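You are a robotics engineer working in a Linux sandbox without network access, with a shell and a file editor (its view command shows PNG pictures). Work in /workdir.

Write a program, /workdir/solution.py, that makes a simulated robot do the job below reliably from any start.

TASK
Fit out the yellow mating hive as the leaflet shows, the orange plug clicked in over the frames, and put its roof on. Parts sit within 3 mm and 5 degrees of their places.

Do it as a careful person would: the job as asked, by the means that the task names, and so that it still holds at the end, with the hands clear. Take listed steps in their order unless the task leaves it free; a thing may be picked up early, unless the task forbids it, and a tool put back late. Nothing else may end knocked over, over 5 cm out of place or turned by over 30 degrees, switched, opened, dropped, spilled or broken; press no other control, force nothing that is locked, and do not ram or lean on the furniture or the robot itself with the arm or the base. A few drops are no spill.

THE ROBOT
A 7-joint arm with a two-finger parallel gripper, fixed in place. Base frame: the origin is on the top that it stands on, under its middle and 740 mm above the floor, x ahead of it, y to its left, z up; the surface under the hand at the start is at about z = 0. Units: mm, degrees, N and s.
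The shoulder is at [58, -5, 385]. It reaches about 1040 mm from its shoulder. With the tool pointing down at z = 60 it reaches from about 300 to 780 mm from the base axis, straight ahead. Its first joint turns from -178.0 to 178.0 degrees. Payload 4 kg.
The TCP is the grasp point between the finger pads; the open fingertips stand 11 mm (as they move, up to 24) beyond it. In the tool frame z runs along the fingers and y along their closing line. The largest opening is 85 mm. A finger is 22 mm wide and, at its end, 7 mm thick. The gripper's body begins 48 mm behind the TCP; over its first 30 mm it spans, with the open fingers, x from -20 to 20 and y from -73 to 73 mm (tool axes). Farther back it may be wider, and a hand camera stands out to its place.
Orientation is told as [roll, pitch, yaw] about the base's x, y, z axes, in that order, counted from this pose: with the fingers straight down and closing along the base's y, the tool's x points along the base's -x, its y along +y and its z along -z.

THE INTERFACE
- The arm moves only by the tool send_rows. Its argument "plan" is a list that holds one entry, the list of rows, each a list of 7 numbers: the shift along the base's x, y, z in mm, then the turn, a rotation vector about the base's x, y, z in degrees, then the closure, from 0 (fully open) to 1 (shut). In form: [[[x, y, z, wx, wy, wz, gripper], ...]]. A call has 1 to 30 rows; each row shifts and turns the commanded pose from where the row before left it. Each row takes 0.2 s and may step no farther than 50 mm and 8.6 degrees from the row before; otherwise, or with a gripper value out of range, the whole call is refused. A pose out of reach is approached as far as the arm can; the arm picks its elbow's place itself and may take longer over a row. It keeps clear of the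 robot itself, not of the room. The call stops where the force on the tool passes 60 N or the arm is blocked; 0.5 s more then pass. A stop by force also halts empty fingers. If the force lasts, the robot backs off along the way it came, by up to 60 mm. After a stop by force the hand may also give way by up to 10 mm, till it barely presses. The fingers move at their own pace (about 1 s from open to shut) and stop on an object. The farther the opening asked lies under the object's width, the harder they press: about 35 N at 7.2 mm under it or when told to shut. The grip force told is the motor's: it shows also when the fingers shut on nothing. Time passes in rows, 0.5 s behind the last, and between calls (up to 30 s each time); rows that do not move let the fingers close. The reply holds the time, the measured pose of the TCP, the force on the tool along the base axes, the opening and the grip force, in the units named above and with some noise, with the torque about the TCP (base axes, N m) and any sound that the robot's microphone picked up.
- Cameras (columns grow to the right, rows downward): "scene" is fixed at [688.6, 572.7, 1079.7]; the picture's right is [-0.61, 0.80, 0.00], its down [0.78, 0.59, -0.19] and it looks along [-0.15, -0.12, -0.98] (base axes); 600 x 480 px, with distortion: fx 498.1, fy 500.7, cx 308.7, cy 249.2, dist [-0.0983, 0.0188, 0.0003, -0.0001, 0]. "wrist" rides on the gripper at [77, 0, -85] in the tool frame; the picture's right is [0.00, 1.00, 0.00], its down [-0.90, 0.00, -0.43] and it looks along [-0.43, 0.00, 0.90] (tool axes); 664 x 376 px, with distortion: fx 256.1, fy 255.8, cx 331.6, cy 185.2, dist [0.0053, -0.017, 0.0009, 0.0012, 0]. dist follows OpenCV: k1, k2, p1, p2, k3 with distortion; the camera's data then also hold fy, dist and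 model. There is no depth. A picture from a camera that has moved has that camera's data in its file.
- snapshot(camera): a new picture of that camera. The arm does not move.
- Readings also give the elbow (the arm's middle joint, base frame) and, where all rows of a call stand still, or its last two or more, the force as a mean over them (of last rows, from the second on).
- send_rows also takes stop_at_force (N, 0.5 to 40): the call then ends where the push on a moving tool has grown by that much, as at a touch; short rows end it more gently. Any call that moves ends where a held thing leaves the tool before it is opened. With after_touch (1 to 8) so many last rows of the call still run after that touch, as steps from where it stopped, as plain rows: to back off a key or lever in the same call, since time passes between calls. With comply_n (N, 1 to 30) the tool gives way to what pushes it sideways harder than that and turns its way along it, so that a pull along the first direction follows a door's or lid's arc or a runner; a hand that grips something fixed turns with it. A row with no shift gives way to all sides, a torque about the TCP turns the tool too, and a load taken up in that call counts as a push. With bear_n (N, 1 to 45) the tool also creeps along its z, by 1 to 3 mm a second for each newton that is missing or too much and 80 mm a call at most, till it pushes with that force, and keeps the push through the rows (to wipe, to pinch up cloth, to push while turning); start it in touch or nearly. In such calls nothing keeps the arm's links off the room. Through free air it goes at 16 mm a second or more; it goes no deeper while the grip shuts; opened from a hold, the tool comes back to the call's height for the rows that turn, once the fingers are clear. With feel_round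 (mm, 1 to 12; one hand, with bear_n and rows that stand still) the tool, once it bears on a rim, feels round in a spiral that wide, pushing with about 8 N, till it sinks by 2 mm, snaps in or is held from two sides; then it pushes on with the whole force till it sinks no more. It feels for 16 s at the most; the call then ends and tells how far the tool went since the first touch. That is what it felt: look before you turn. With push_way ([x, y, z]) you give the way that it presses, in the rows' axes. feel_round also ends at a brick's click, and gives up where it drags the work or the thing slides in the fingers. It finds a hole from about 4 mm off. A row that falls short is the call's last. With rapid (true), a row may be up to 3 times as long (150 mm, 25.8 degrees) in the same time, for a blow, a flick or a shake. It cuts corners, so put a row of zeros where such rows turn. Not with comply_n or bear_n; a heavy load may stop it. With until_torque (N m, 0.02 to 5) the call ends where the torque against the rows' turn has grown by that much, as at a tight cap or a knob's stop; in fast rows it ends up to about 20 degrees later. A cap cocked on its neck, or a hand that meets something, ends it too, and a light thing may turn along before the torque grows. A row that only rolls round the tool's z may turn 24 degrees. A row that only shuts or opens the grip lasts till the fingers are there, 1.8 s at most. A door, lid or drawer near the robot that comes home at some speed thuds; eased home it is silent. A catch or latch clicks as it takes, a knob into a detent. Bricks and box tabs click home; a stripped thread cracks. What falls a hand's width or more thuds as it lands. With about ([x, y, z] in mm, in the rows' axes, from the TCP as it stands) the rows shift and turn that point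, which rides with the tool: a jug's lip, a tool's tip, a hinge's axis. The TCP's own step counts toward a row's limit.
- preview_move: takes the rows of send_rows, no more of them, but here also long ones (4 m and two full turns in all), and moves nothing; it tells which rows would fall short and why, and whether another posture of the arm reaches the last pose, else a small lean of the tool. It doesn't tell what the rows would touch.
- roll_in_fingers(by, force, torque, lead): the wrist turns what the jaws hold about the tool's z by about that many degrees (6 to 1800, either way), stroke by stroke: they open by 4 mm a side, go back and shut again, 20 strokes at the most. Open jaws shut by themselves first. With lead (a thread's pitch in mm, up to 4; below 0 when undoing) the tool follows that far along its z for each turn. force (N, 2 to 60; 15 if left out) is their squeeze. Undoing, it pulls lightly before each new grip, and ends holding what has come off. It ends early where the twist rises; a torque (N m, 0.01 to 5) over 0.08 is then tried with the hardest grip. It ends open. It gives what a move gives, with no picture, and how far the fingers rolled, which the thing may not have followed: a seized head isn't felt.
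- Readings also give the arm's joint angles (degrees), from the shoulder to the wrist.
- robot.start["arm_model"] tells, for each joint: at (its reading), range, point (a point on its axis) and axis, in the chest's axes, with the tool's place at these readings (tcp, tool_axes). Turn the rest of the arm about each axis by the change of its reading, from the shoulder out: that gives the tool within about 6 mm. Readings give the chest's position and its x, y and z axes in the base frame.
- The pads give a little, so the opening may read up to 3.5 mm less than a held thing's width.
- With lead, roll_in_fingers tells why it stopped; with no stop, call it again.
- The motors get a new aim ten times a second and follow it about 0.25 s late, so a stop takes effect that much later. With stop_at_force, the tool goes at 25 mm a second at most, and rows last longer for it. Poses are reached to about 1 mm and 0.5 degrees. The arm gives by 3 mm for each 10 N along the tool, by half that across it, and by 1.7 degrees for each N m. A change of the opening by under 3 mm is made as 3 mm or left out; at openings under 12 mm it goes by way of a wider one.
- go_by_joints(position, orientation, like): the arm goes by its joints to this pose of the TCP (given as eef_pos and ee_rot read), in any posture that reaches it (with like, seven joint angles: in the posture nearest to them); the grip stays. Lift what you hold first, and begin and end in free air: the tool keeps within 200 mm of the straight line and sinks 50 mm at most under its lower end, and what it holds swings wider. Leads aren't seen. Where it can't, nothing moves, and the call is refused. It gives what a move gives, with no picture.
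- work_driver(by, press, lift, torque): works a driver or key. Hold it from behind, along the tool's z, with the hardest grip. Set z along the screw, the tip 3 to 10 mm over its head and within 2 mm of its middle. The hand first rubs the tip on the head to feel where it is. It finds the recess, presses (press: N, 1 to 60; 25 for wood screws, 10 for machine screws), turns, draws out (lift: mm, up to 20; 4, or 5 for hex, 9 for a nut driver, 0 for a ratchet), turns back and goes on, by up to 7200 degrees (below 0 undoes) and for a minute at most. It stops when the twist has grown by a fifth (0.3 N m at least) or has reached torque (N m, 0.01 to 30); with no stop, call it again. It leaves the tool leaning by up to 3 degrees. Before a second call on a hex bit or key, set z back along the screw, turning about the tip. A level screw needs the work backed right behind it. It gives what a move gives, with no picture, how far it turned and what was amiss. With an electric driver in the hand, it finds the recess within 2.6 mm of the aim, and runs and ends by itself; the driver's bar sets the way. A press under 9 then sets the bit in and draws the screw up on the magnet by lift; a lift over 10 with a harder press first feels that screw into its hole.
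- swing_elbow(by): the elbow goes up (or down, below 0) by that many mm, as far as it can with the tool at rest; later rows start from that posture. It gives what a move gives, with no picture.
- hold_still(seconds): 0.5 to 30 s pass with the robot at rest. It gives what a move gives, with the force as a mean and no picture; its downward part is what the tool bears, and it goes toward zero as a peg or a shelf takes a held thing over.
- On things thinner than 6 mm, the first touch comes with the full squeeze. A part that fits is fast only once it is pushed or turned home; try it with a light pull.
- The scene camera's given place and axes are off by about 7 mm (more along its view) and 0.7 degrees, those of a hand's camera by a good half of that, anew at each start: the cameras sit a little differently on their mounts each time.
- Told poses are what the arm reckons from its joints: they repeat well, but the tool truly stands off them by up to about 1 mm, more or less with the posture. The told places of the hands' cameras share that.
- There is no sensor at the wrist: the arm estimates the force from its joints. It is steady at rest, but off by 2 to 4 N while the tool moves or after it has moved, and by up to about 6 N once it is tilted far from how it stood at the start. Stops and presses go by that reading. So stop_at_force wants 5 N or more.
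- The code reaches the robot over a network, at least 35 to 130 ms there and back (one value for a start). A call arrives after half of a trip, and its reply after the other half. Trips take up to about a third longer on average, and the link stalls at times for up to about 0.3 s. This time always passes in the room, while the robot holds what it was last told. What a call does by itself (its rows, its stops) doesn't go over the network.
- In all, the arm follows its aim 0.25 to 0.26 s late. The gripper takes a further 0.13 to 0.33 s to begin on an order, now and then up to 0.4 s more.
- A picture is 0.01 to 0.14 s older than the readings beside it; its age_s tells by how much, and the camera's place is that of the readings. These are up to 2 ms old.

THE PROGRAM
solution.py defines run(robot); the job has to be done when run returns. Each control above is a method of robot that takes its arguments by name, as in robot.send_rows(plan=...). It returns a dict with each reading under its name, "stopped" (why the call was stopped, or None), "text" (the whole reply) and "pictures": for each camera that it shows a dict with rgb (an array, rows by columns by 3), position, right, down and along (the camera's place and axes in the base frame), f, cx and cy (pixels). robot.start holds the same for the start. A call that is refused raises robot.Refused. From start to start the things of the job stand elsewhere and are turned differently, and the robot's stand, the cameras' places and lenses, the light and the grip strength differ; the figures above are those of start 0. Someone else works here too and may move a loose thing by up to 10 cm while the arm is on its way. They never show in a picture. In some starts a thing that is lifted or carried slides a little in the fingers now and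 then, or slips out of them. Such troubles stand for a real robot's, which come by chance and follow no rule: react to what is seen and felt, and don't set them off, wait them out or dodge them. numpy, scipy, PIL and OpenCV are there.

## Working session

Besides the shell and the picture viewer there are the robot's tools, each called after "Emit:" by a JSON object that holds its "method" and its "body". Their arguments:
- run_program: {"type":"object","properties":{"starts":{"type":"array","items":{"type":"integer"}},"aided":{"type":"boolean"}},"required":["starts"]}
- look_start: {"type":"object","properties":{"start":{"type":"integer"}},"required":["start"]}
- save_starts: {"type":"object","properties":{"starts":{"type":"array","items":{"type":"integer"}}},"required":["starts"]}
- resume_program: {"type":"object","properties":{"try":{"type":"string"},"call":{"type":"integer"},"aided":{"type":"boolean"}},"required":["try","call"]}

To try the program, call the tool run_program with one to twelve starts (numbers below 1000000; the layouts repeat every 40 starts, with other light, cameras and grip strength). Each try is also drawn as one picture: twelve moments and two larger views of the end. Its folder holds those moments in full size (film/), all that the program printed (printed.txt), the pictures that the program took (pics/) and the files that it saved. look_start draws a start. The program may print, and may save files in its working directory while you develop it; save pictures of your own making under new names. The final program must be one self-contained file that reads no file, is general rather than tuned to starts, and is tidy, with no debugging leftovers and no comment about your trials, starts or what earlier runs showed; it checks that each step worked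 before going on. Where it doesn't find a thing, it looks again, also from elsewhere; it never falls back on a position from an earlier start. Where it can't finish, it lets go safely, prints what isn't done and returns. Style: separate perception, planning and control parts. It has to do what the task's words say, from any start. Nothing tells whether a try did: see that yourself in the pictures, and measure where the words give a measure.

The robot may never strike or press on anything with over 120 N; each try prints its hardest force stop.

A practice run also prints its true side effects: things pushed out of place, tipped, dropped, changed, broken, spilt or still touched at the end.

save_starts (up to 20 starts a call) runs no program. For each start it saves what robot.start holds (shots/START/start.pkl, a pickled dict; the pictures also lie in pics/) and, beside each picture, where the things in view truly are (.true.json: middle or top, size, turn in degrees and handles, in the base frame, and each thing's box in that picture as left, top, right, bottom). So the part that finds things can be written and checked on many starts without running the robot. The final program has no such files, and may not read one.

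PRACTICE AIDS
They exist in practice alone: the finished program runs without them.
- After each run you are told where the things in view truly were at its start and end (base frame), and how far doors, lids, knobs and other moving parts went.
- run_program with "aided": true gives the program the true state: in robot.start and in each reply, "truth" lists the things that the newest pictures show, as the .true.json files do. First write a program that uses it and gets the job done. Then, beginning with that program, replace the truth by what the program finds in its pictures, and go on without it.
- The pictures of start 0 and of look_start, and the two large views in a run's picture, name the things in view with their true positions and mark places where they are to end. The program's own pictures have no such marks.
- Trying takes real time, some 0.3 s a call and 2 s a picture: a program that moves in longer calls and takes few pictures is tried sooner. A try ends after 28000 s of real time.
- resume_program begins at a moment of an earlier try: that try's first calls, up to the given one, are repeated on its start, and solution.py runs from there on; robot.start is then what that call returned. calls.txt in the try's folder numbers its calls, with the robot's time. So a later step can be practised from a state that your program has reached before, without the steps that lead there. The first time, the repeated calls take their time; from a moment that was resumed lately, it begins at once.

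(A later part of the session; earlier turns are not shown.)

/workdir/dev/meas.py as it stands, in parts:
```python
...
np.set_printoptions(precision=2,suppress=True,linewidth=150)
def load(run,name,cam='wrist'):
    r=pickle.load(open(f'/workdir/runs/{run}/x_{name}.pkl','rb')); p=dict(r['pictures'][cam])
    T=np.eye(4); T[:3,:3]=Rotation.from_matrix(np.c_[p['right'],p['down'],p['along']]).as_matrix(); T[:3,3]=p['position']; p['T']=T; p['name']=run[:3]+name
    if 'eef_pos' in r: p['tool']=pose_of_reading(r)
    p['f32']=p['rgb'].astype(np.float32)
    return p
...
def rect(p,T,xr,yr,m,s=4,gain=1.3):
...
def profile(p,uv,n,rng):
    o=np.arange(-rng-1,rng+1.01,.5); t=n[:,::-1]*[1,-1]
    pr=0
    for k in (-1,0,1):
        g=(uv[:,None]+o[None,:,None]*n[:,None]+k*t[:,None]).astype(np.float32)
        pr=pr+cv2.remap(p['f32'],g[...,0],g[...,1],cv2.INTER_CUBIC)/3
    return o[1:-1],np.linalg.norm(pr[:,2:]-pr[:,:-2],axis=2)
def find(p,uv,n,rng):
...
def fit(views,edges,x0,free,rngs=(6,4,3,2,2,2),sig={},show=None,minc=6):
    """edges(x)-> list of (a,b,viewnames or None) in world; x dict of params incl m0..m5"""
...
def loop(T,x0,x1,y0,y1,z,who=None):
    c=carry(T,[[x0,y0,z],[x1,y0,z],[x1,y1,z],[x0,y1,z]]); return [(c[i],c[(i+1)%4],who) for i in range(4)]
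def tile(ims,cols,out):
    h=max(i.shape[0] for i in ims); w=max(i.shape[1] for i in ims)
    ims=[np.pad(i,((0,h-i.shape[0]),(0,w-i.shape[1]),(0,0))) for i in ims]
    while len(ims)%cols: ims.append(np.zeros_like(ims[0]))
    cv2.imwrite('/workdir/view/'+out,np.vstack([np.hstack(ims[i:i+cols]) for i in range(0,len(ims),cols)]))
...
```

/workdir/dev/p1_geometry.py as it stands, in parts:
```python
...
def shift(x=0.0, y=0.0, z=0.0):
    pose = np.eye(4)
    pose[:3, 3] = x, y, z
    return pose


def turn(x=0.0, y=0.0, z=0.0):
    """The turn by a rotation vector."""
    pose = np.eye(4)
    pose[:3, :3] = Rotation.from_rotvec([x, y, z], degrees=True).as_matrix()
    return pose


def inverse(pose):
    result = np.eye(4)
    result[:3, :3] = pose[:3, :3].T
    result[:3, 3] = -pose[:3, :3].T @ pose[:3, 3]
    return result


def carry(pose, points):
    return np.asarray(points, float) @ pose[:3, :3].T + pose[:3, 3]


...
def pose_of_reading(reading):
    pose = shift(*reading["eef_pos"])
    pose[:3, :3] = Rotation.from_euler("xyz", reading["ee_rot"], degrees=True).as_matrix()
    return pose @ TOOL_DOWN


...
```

View /workdir/view/a.png

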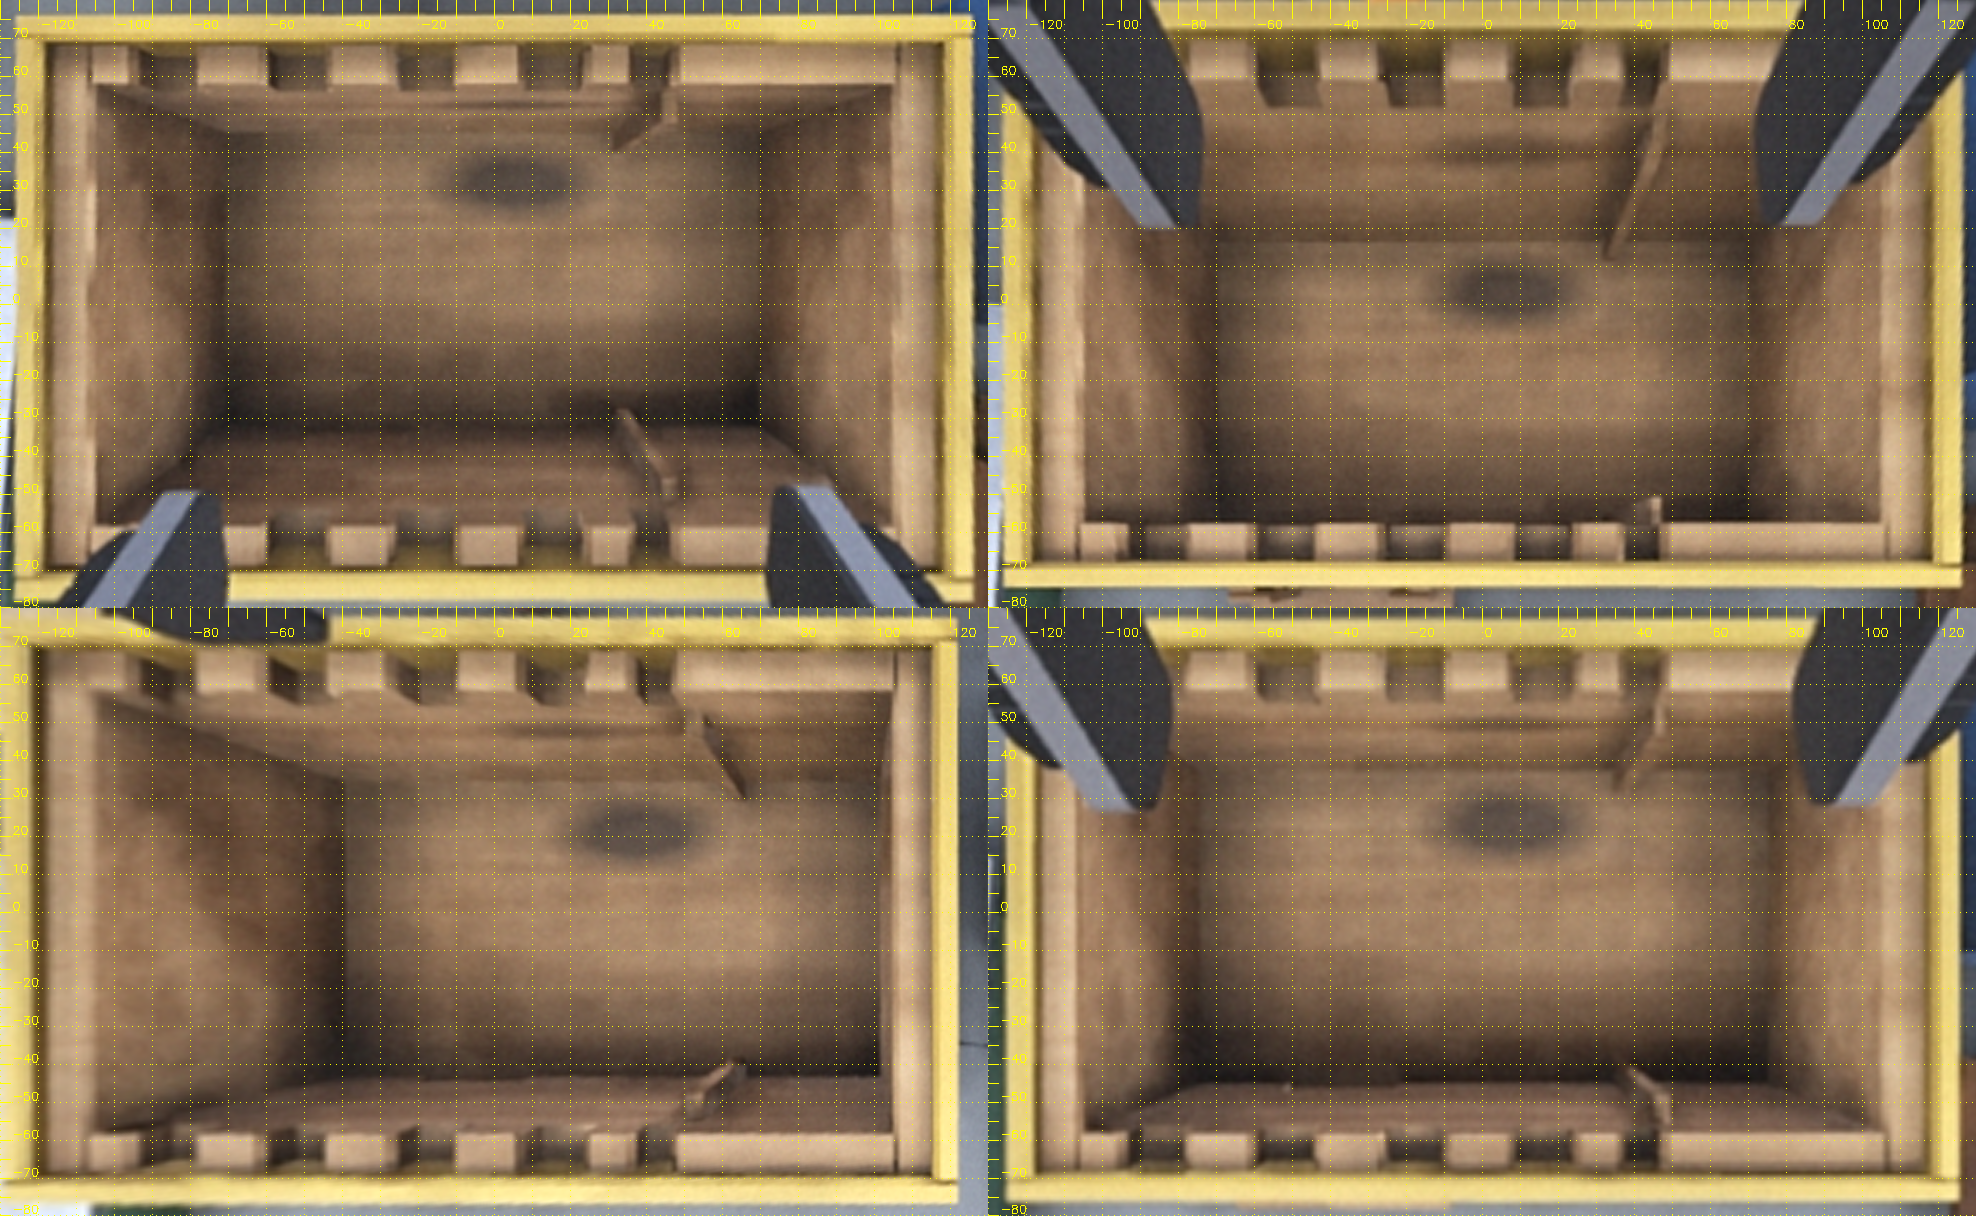

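```bash
cd /workdir/dev; python3 - <<'EOF'
s=open('meas.py').read()
s=s.replace("""    if 'eef_pos' in r: p['tool']=pose_of_reading(r)
""","""    if 'eef_pos' not in r:
        l=[l for l in open(f'/workdir/runs/{run}/printed.txt') if l.startswith(name+' [')][0]
        g=re.findall(r'\\[.*?\\]',l); r['eef_pos']=eval(g[0]); r['ee_rot']=eval(g[1])
    p['tool']=pose_of_reading(r)
    if cam=='wrist':
        N=shift(76.9,0,-84.1)@turn(-19.99,-19.95,88.38)
        t=T@inverse(N); t[:3,3]=r['eef_pos']; p['tool']=t; p['T']=t@N
""")
open('meas.py','w').write(s)
EOF
cat > m1.py <<'EOF'
from meas import *
VB=[load(B,n) for n in ('hive1','hive2','hive3','hive6')]; VA=[load(A,n) for n in ('hive0','hive1','hive2','hive3','hive4','hive5','feed2')]
c=carry(shift(507,445,0)@turn(z=-174),[0,15,0])
x0=dict(x=c[0],y=c[1],yaw=-174,L=121,W=74,t=6,z=114,zl=106,Li=105,Wi=58,n0=-86,pitch=34,nw=8,ne=41,ew=5,**{f'm{i}':0 for i in range(6)})
def edges(x,full=False):
    T=shift(x['x'],x['y'],0)@turn(z=x['yaw']); L,W,t=x['L'],x['W'],x['t']
    E=loop(T,-L,L,-W,W,x['z'])+loop(T,-L+t,L-t,-W+t,W-t,x['z'])
    if full:
        zl,Li,Wi=x['zl'],x['Li'],x['Wi']
        seg=lambda a,b:tuple(carry(T,[a,b]))
        ns=[(x['n0']+i*x['pitch'],x['nw']) for i in range(4)]+[(x['ne'],x['ew'])]
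        b=[-Li]+[v for c,w in ns for v in (c-w,c+w)]+[Li]
        for s in (-1,1):
            E.append(seg([s*Li,-Wi,zl],[s*Li,Wi,zl]))
            for i in range(0,len(b),2): E.append(seg([b[i],s*Wi,zl],[b[i+1],s*Wi,zl]))
            for v in b[1:-1]: E.append(seg([v,s*Wi,zl],[v,s*(Wi+8),zl]))
    return E
ms=[f'm{i}' for i in range(6)]
for V in (VA[:4]+VA[6:],VB[:3]):
    x=fit(V,edges,x0,['x','y','yaw']+ms,rngs=(8,6,4,3,2,2),sig={k:5 for k in ms})
    x=fit(V,lambda x:edges(x,True),x,['x','y','yaw','L','W','t','zl','Li','Wi','n0','pitch','nw','ne','ew']+ms,rngs=(3,2,2,2),show='h')
pickle.dump(x,open('/workdir/dev/hive1.pkl','wb'))
m=np.array([x[k] for k in ms]); T=shift(x['x'],x['y'],0)@turn(z=x['yaw'])
V={p['name']:p for p in VA+VB}
W=T@shift(0,-74,0)@turn(x=90)
tile([rect(V[n],T@shift(z=z),(-95,-5),(-115,-65),m,s=7) for n,z in (('005hive4',8),('005hive5',8),('006hive2',8),('005hive4',45),('005hive5',45),('006hive6',45))]+[rect(V[n],W,(-95,-5),(-5,65),m,s=7) for n in ('005hive4','005hive5','006hive6')],3,'a.png')
EOF
python3 m1.py
```

```text
{'x': 507.95, 'y': 430.84, 'yaw': -174.13, 'm0': 0.01, 'm1': 0.15, 'm2': -0.92, 'm3': -0.13, 'm4': -0.05, 'm5': 0.18}
[('005hive0', 379, 0.31), ('005hive1', 387, 0.35), ('005hive2', 442, 0.45), ('005hive3', 379, 0.43), ('005feed2', 116, 0.39)]
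{'x': 508.06, 'y': 430.64, 'yaw': -174.4, 'L': 120.86, 'W': 74.15, 't': 6.69, 'zl': 107.1, 'Li': 104.58, 'Wi': 58.05, 'n0': -85.36, 'pitch': 33.86, 'nw': 7.65, 'ne': 42.12, 'ew': 4.69, 'm0': 0.17, 'm1': 1.22, 'm2': -0.55, 'm3': 0.07, 'm4': -0.15, 'm5': 0.38}
[('005hive0', 529, 0.24), ('005hive1', 547, 0.25), ('005hive2', 636, 0.16), ('005hive3', 542, 0.13), ('005feed2', 162, 0.23)]
{'x': 508.2, 'y': 430.68, 'yaw': -173.99, 'm0': -0.36, 'm1': 0.45, 'm2': -0.92, 'm3': -0.03, 'm4': -0.02, 'm5': -0.03}
[('006hive1', 409, 0.49), ('006hive2', 375, 0.2), ('006hive3', 320, 0.44)]
{'x': 508.28, 'y': 431.03, 'yaw': -173.89, 'L': 118.87, 'W': 72.81, 't': 6.75, 'zl': 109.14, 'Li': 101.63, 'Wi': 56.49, 'n0': -83.07, 'pitch': 32.81, 'nw': 7.46, 'ne': 40.43, 'ew': 4.56, 'm0': 0.19, 'm1': 1.26, 'm2': 2.5, 'm3': 0.12, 'm4': -0.13, 'm5': -0.19}
[('006hive1', 562, 0.15), ('006hive2', 514, 0.23), ('006hive3', 445, 0.14)]
```

View /workdir/view/a.png

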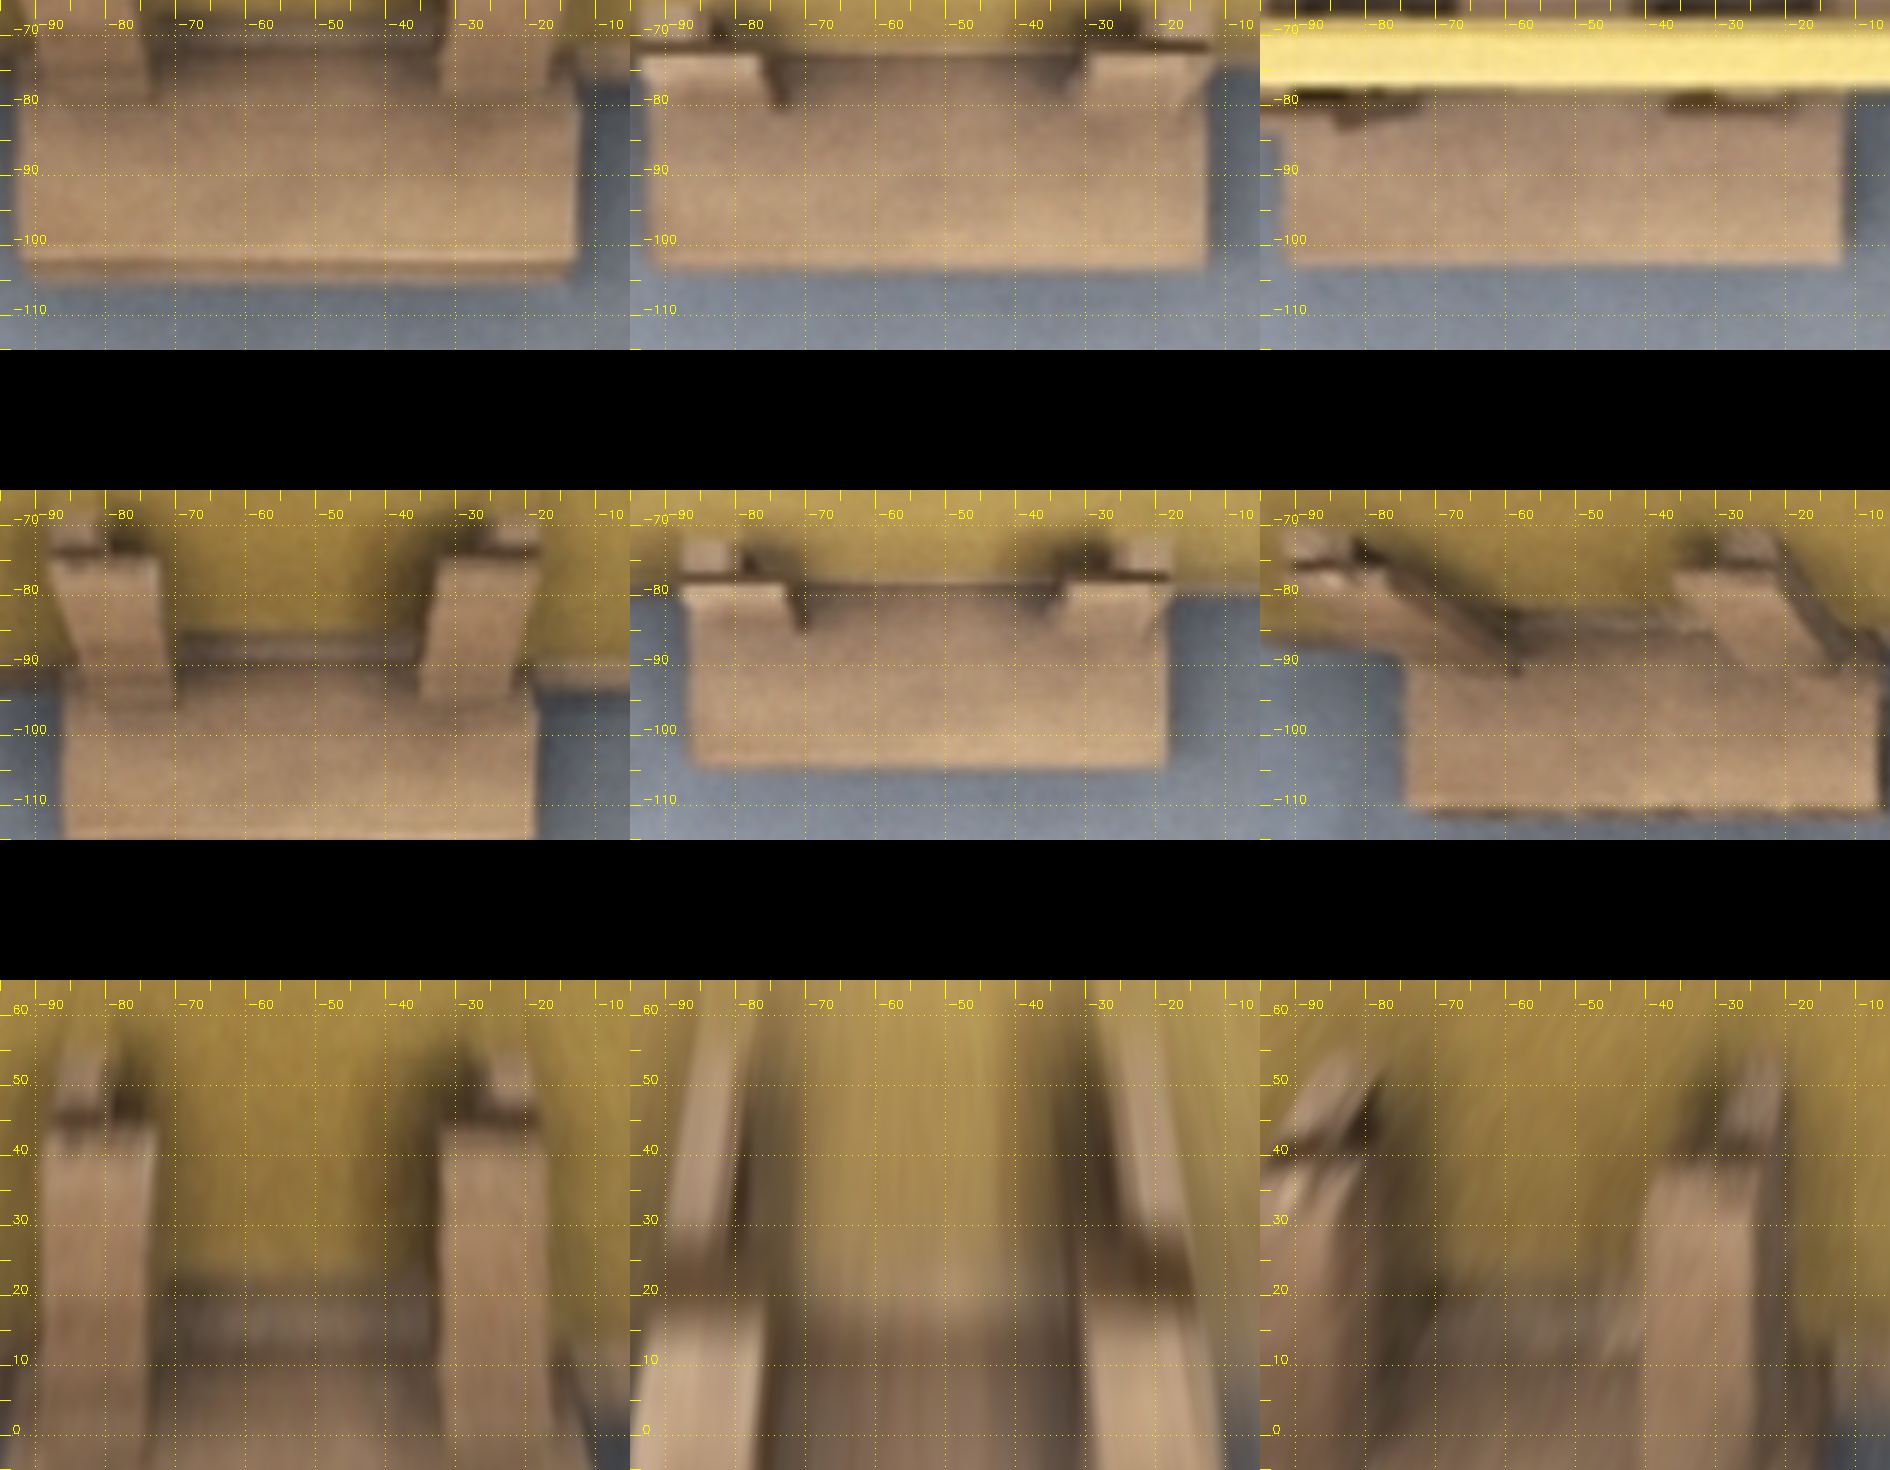

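```bash
cd /workdir/dev; python3 - <<'EOF'
s=open('meas.py').read()
s=s.replace("p['f32']=p['rgb'].astype(np.float32)","p['f32']=p['rgb'].astype(np.float32); p['lin']=(p['f32']/255)**GAM")
s=s.replace("def load(","import os\nGAM=float(os.environ.get('GAM',2.2))\ndef load(")
s=s.replace("pr=pr+cv2.remap(p['f32'],","pr=pr+cv2.remap(p['lin'],")
s=s.replace("return o[1:-1],np.linalg.norm(pr[:,2:]-pr[:,:-2],axis=2)","return o[1:-1],np.linalg.norm(pr[:,2:]-pr[:,:-2],axis=2)*255/GAM/np.maximum(pr.mean((1,2)),.01)[:,None]**(1-1/GAM)")
open('meas.py','w').write(s)
s=open('m1.py').read()
s=s[:s.index('for V in')]+"""
V=VA[:4]+VA[6:]+VB
x=fit(V,edges,x0,['x','y','yaw']+ms,rngs=(8,6,4,3,2,2),sig={k:5 for k in ms})
x=fit(V,lambda x:edges(x,True),x,['x','y','yaw','L','W','t','z','zl','Li','Wi','n0','pitch','nw','ne','ew']+ms,rngs=(3,2,2,2),show='h')
x.update(L=121,W=74,z=114)
x=fit(V,lambda x:edges(x,True),x,['x','y','yaw','t','zl','Li','Wi','n0','pitch','nw','ne','ew']+ms,rngs=(3,2,2,2),show='h')
pickle.dump(x,open('/workdir/dev/hive1.pkl','wb'))
"""
open('m1.py','w').write(s)
EOF
for g in 1 2.2; do GAM=$g python3 m1.py | tail -4; done
cat > m2.py <<'EOF'
from meas import *
x=pickle.load(open('hive1.pkl','rb')); m=np.array([x[f'm{i}'] for i in range(6)])
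T=shift(242,506.5,0)@turn(z=-176)
ims=[rect(load(r,n),T@shift(z=z),(90,170),(-50,50),m,s=5) for r,n,z in ((B,'slot0',8),(B,'slot2',8),(B,'slot3',8),(A,'hold3',8),(B,'slot1',8),(B,'slot0',28),(B,'slot2',28),(B,'slot3',28),(A,'hold3',28),(B,'slot1',28))]
tile(ims,5,'a.png')
ims=[rect(load(B,'slot0'),T@shift(x=98)@turn(z=90)@turn(x=90),(-75,75),(0,110),m,s=4.3),rect(load(B,'hive2'),T@shift(x=-63)@turn(z=-90)@turn(x=90),(-75,75),(0,110),m,s=4.3),rect(load(A,'hive4'),T@shift(x=-63)@turn(z=-90)@turn(x=90),(-75,75),(0,110),m,s=4.3),
rect(load(A,'hold0'),T@shift(z=94),(-100,170),(-70,70),m,s=2.4),rect(load(A,'hold0'),T@shift(z=28),(-100,170),(-70,70),m,s=2.4),rect(load(A,'hold4'),T@shift(y=40)@turn(x=90),(-100,170),(0,110),m,s=2.4)]
tile(ims,3,'b.png')
EOF
python3 m2.py
```

```text
{'x': 508.12, 'y': 430.63, 'yaw': -174.37, 'L': 121.17, 'W': 74.27, 't': 6.83, 'z': 113.83, 'zl': 107.28, 'Li': 104.58, 'Wi': 58.04, 'n0': -85.41, 'pitch': 33.78, 'nw': 7.65, 'ne': 41.73, 'ew': 4.67, 'm0': 0.09, 'm1': 0.73, 'm2': -0.88, 'm3': -0.01, 'm4': -0.13, 'm5': 0.32}
[('005hive0', 530, 0.33), ('005hive1', 549, 0.28), ('005hive2', 633, 0.21), ('005hive3', 538, 0.19), ('005feed2', 164, 0.45), ('006hive1', 581, 0.23), ('006hive2', 530, 0.36), ('006hive3', 457, 0.21), ('006hive6', 470, 0.44)]
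{'x': 508.13, 'y': 430.69, 'yaw': -174.33, 't': 6.69, 'zl': 107.12, 'Li': 104.55, 'Wi': 57.98, 'n0': -85.4, 'pitch': 33.77, 'nw': 7.65, 'ne': 41.76, 'ew': 4.68, 'm0': 0.06, 'm1': 1.04, 'm2': -0.71, 'm3': 0.05, 'm4': -0.13, 'm5': 0.28}
[('005hive0', 530, 0.27), ('005hive1', 549, 0.27), ('005hive2', 636, 0.24), ('005hive3', 538, 0.25), ('005feed2', 162, 0.38), ('006hive1', 580, 0.25), ('006hive2', 531, 0.34), ('006hive3', 459, 0.19), ('006hive6', 464, 0.43)]
{'x': 508.15, 'y': 430.67, 'yaw': -174.36, 'L': 121.0, 'W': 74.11, 't': 6.57, 'z': 113.93, 'zl': 107.25, 'Li': 104.67, 'Wi': 58.14, 'n0': -85.39, 'pitch': 33.79, 'nw': 7.81, 'ne': 40.84, 'ew': 5.74, 'm0': 0.03, 'm1': 0.79, 'm2': -0.9, 'm3': -0.0, 'm4': -0.12, 'm5': 0.32}
[('005hive0', 533, 0.35), ('005hive1', 548, 0.3), ('005hive2', 633, 0.19), ('005hive3', 539, 0.16), ('005feed2', 160, 0.47), ('006hive1', 581, 0.24), ('006hive2', 529, 0.32), ('006hive3', 457, 0.18), ('006hive6', 465, 0.47)]
{'x': 508.19, 'y': 430.69, 'yaw': -174.35, 't': 6.5, 'zl': 107.04, 'Li': 104.75, 'Wi': 58.16, 'n0': -85.44, 'pitch': 33.82, 'nw': 7.81, 'ne': 40.89, 'ew': 5.76, 'm0': -0.1, 'm1': 0.91, 'm2': -0.88, 'm3': 0.03, 'm4': -0.09, 'm5': 0.31}
[('005hive0', 531, 0.28), ('005hive1', 546, 0.29), ('005hive2', 633, 0.2), ('005hive3', 536, 0.16), ('005feed2', 159, 0.38), ('006hive1', 578, 0.24), ('006hive2', 528, 0.33), ('006hive3', 455, 0.15), ('006hive6', 464, 0.43)]
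```

View /workdir/view/a.png

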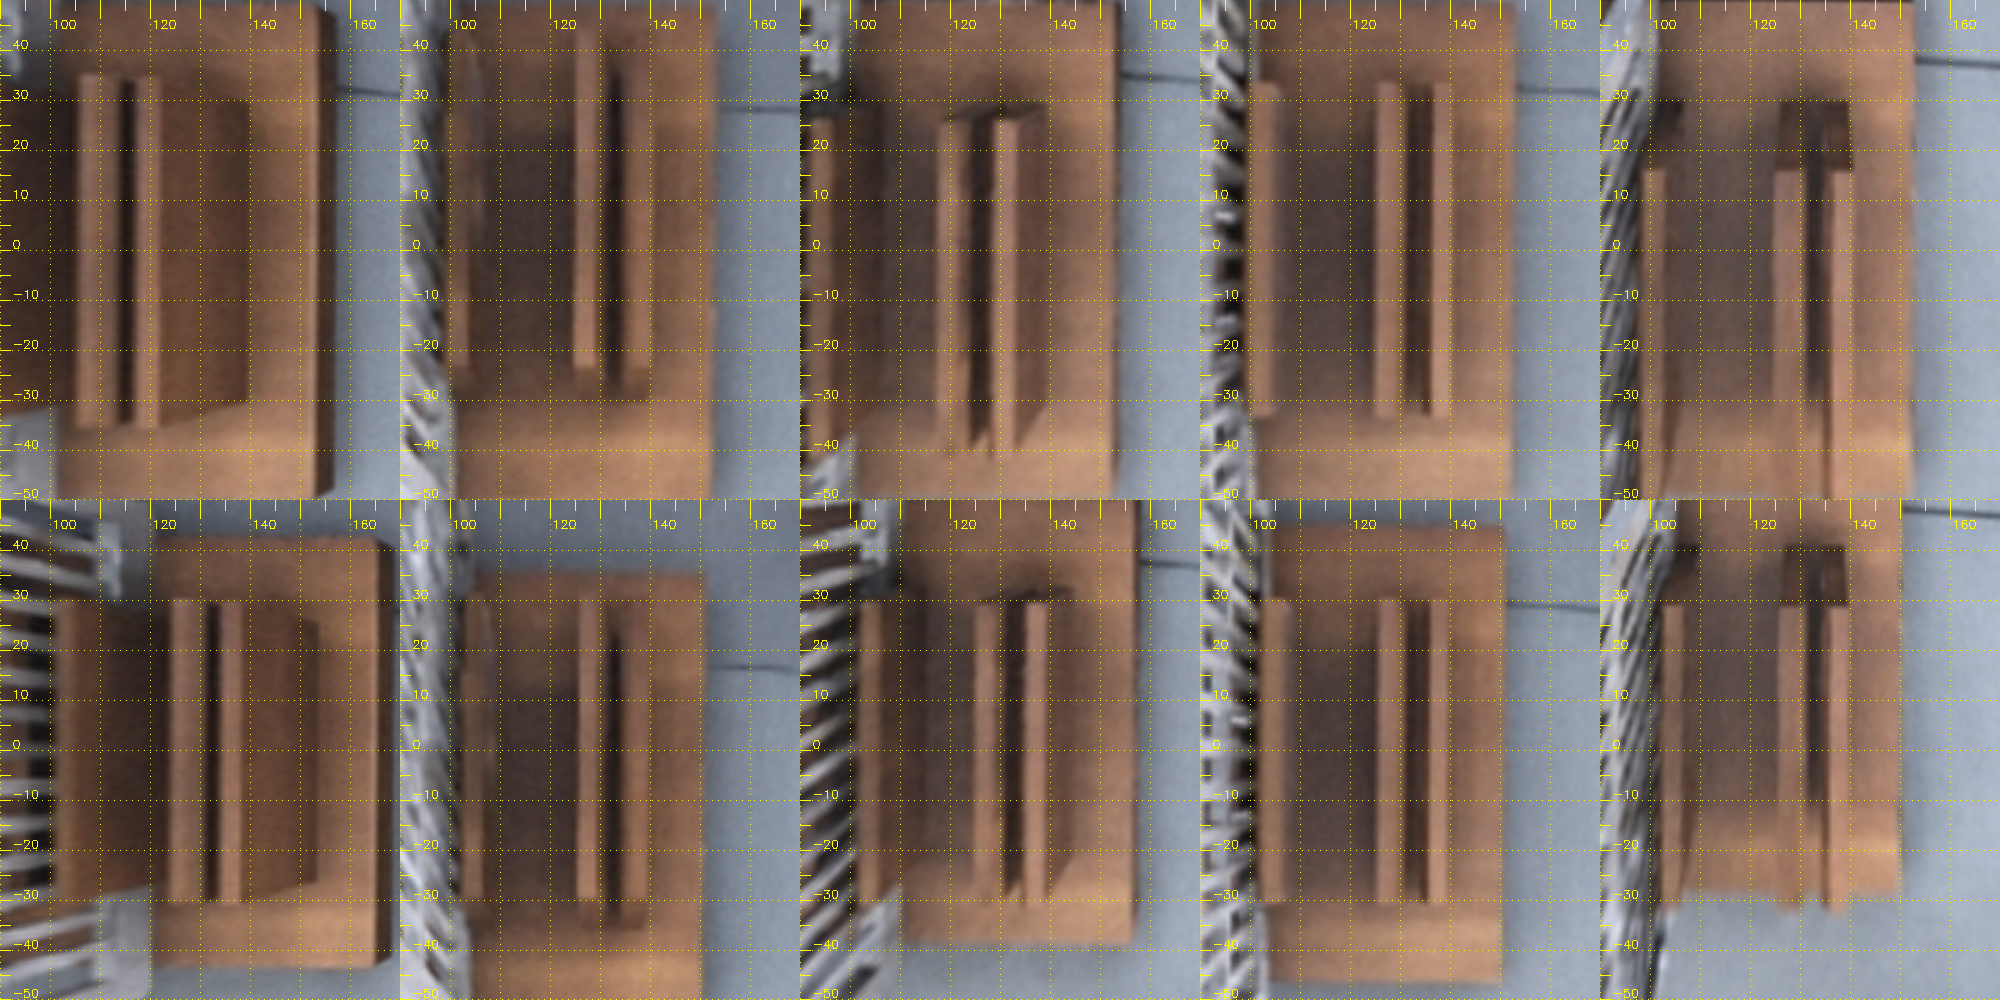

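View /workdir/view/b.png

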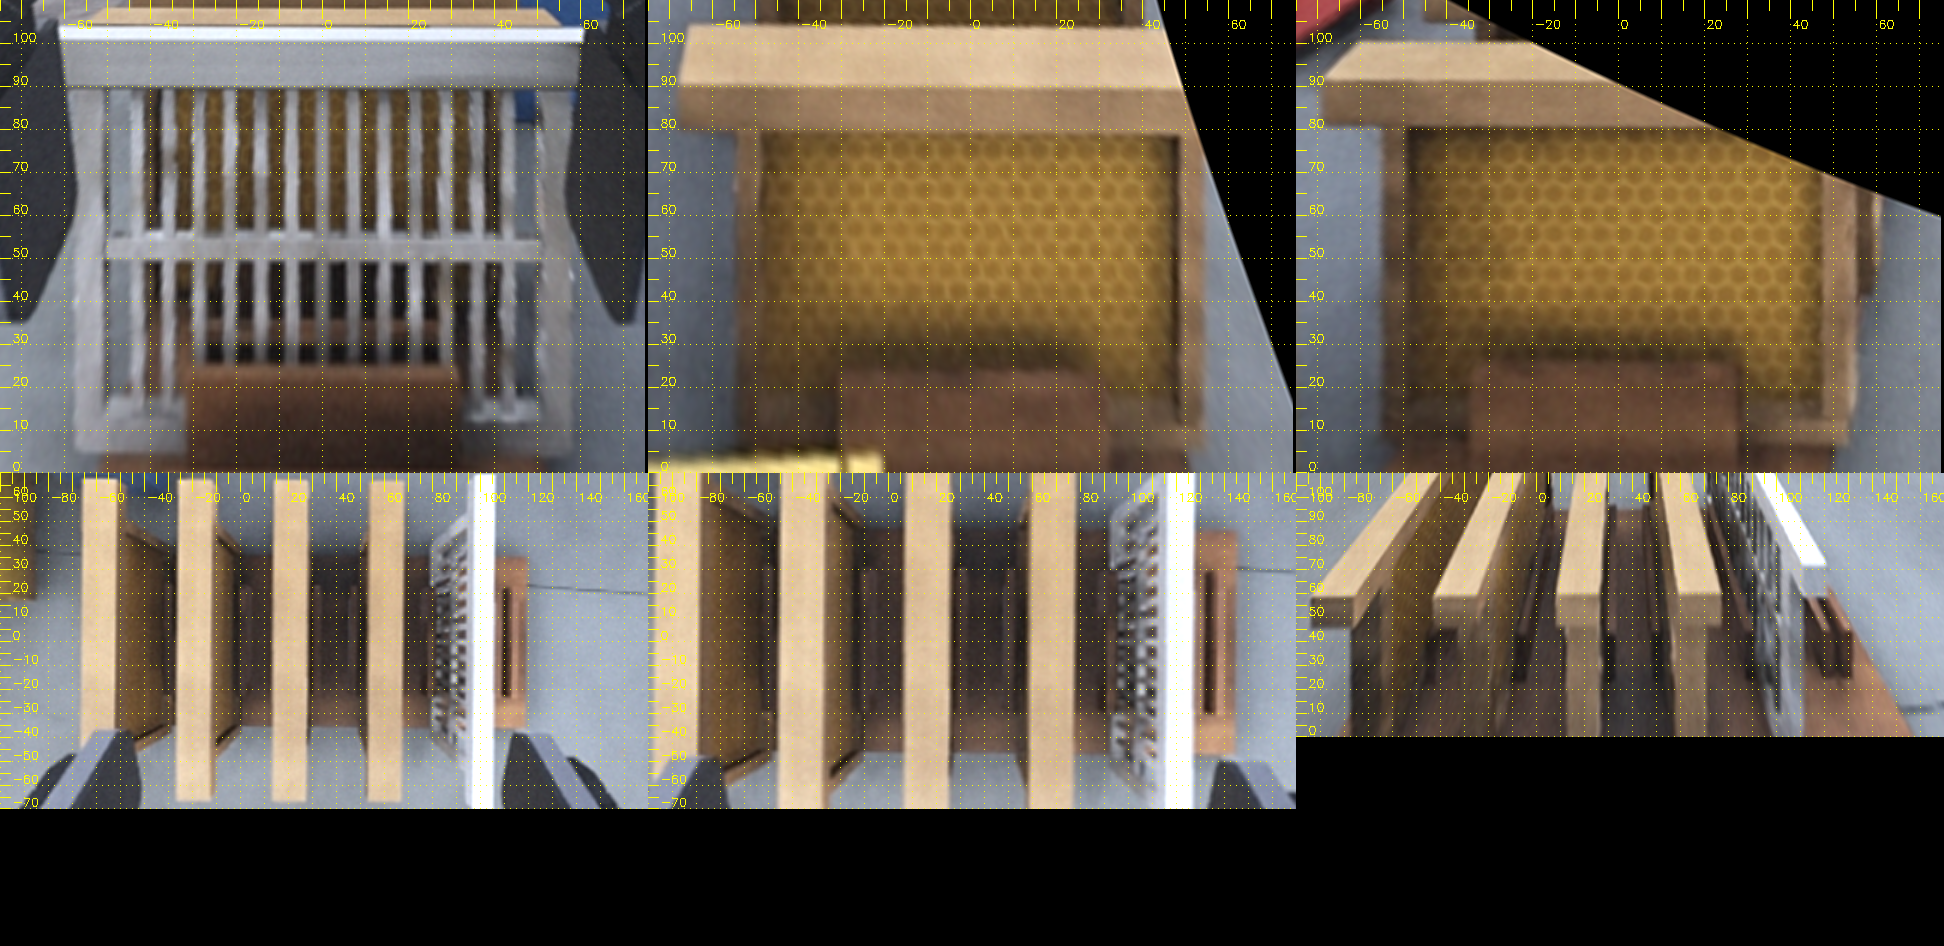

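```bash
cd /workdir/dev; cat > m3.py <<'EOF'
from meas import *
x=pickle.load(open('hive1.pkl','rb')); m=np.array([x[f'm{i}'] for i in range(6)]); M={f'm{i}':m[i] for i in range(6)}
# gate: own frame z along the length, y normal (lug at -y), origin at the bbox middle
def G(x): return shift(x['x'],x['y'],x['z'])@turn(z=x['yaw'])@turn(x=x['tilt'])
V=[load(A,n) for n in ('gate0','gate1','gate2','gate3','feed1','feed2','rest0')]+[load(B,n) for n in ('gate0','gate1','gate2')]
def edges(x):
    T=G(x); w,h=x['w'],x['h']; c=carry(T,[[-w,0,-h],[w,0,-h],[w,0,h],[-w,0,h]])
    return [(c[1],c[2]),(c[2],c[3]),(c[3],c[0]),(c[0],c[0]+.18*(c[1]-c[0])),(c[1],c[1]+.18*(c[0]-c[1]))]
g=fit(V,edges,dict(x=157-2,y=303+1,z=12.6,yaw=-120,tilt=76,w=25,h=40,**M),['x','y','yaw'],rngs=(6,4,3))
g=fit(V,edges,g,['x','y','z','yaw','tilt','w','h'],rngs=(2,2,2))
T=G(g)
ims=[rect(V[1],T@turn(x=90),(-35,35),(-45,45),m,s=5.5),rect(V[7],T@shift(z=40),(-35,35),(-45,45),m,s=5.5),rect(load(B,'slot0'),T@shift(z=40),(-35,35),(-45,45),m,s=5.5),rect(load(B,'slot2'),T@shift(x=15)@turn(z=90)@turn(x=90),(-35,35),(-45,45),m,s=5.5),rect(load(B,'slot2'),T@shift(x=-15)@turn(z=90)@turn(x=90),(-35,35),(-45,45),m,s=5.5)]
P=shift(560,286,14)@turn(z=115)
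ims+=[rect(load(A,n),P,(-25,25),(-30,30),m,s=7.7) for n in ('plug0','plug1','plug2')]
ims+=[rect(load(A,'rest1'),shift(230,295,24),(-25,25),(-30,30),m,s=7.7),rect(load(A,'rest0'),shift(230,295,24),(-25,25),(-30,30),m,s=7.7)]
tile(ims,5,'a.png')
F=shift(332,370,0)@turn(z=-1)
ims=[rect(load(A,n),F@shift(z=90)@turn(z=90),(-65,65),(-35,35),m,s=5) for n in ('feed0','feed1','feed2')]
Bo=shift(843,312,0)@turn(z=-178); Ro=shift(805,510,0)@turn(z=-179)
ims+=[rect(load(B,n),Bo@shift(z=z),(-120,120),(-70,70),m,s=2.7) for n,z in (('board1',5),('board1',23),('roof1',23))]
ims+=[rect(load(B,n),Ro@shift(z=z),(-135,135),(-90,90),m,s=2.4) for n,z in (('roof0',38),('roof0',62),('roof2',62))]
tile(ims,3,'b.png')
EOF
python3 m3.py
```

```text
{'x': 158.36, 'y': 301.29, 'yaw': -119.71}
[('005gate0', 74, 0.26), ('005gate1', 74, 0.14), ('005gate2', 74, 0.27), ('005gate3', 74, 0.22), ('005feed1', 70, 0.44), ('005feed2', 73, 0.14), ('005rest0', 51, 0.12), ('006gate0', 74, 0.44), ('006gate1', 74, 0.16), ('006gate2', 73, 0.3)]
{'x': 158.46, 'y': 301.26, 'z': 12.83, 'yaw': -119.74, 'tilt': 75.56, 'w': 24.98, 'h': 40.04}
[('005gate0', 72, 0.08), ('005gate1', 72, 0.09), ('005gate2', 72, 0.26), ('005gate3', 72, 0.21), ('005feed1', 68, 0.35), ('005feed2', 70, 0.11), ('005rest0', 49, 0.1), ('006gate0', 72, 0.32), ('006gate1', 72, 0.14), ('006gate2', 70, 0.14)]
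```

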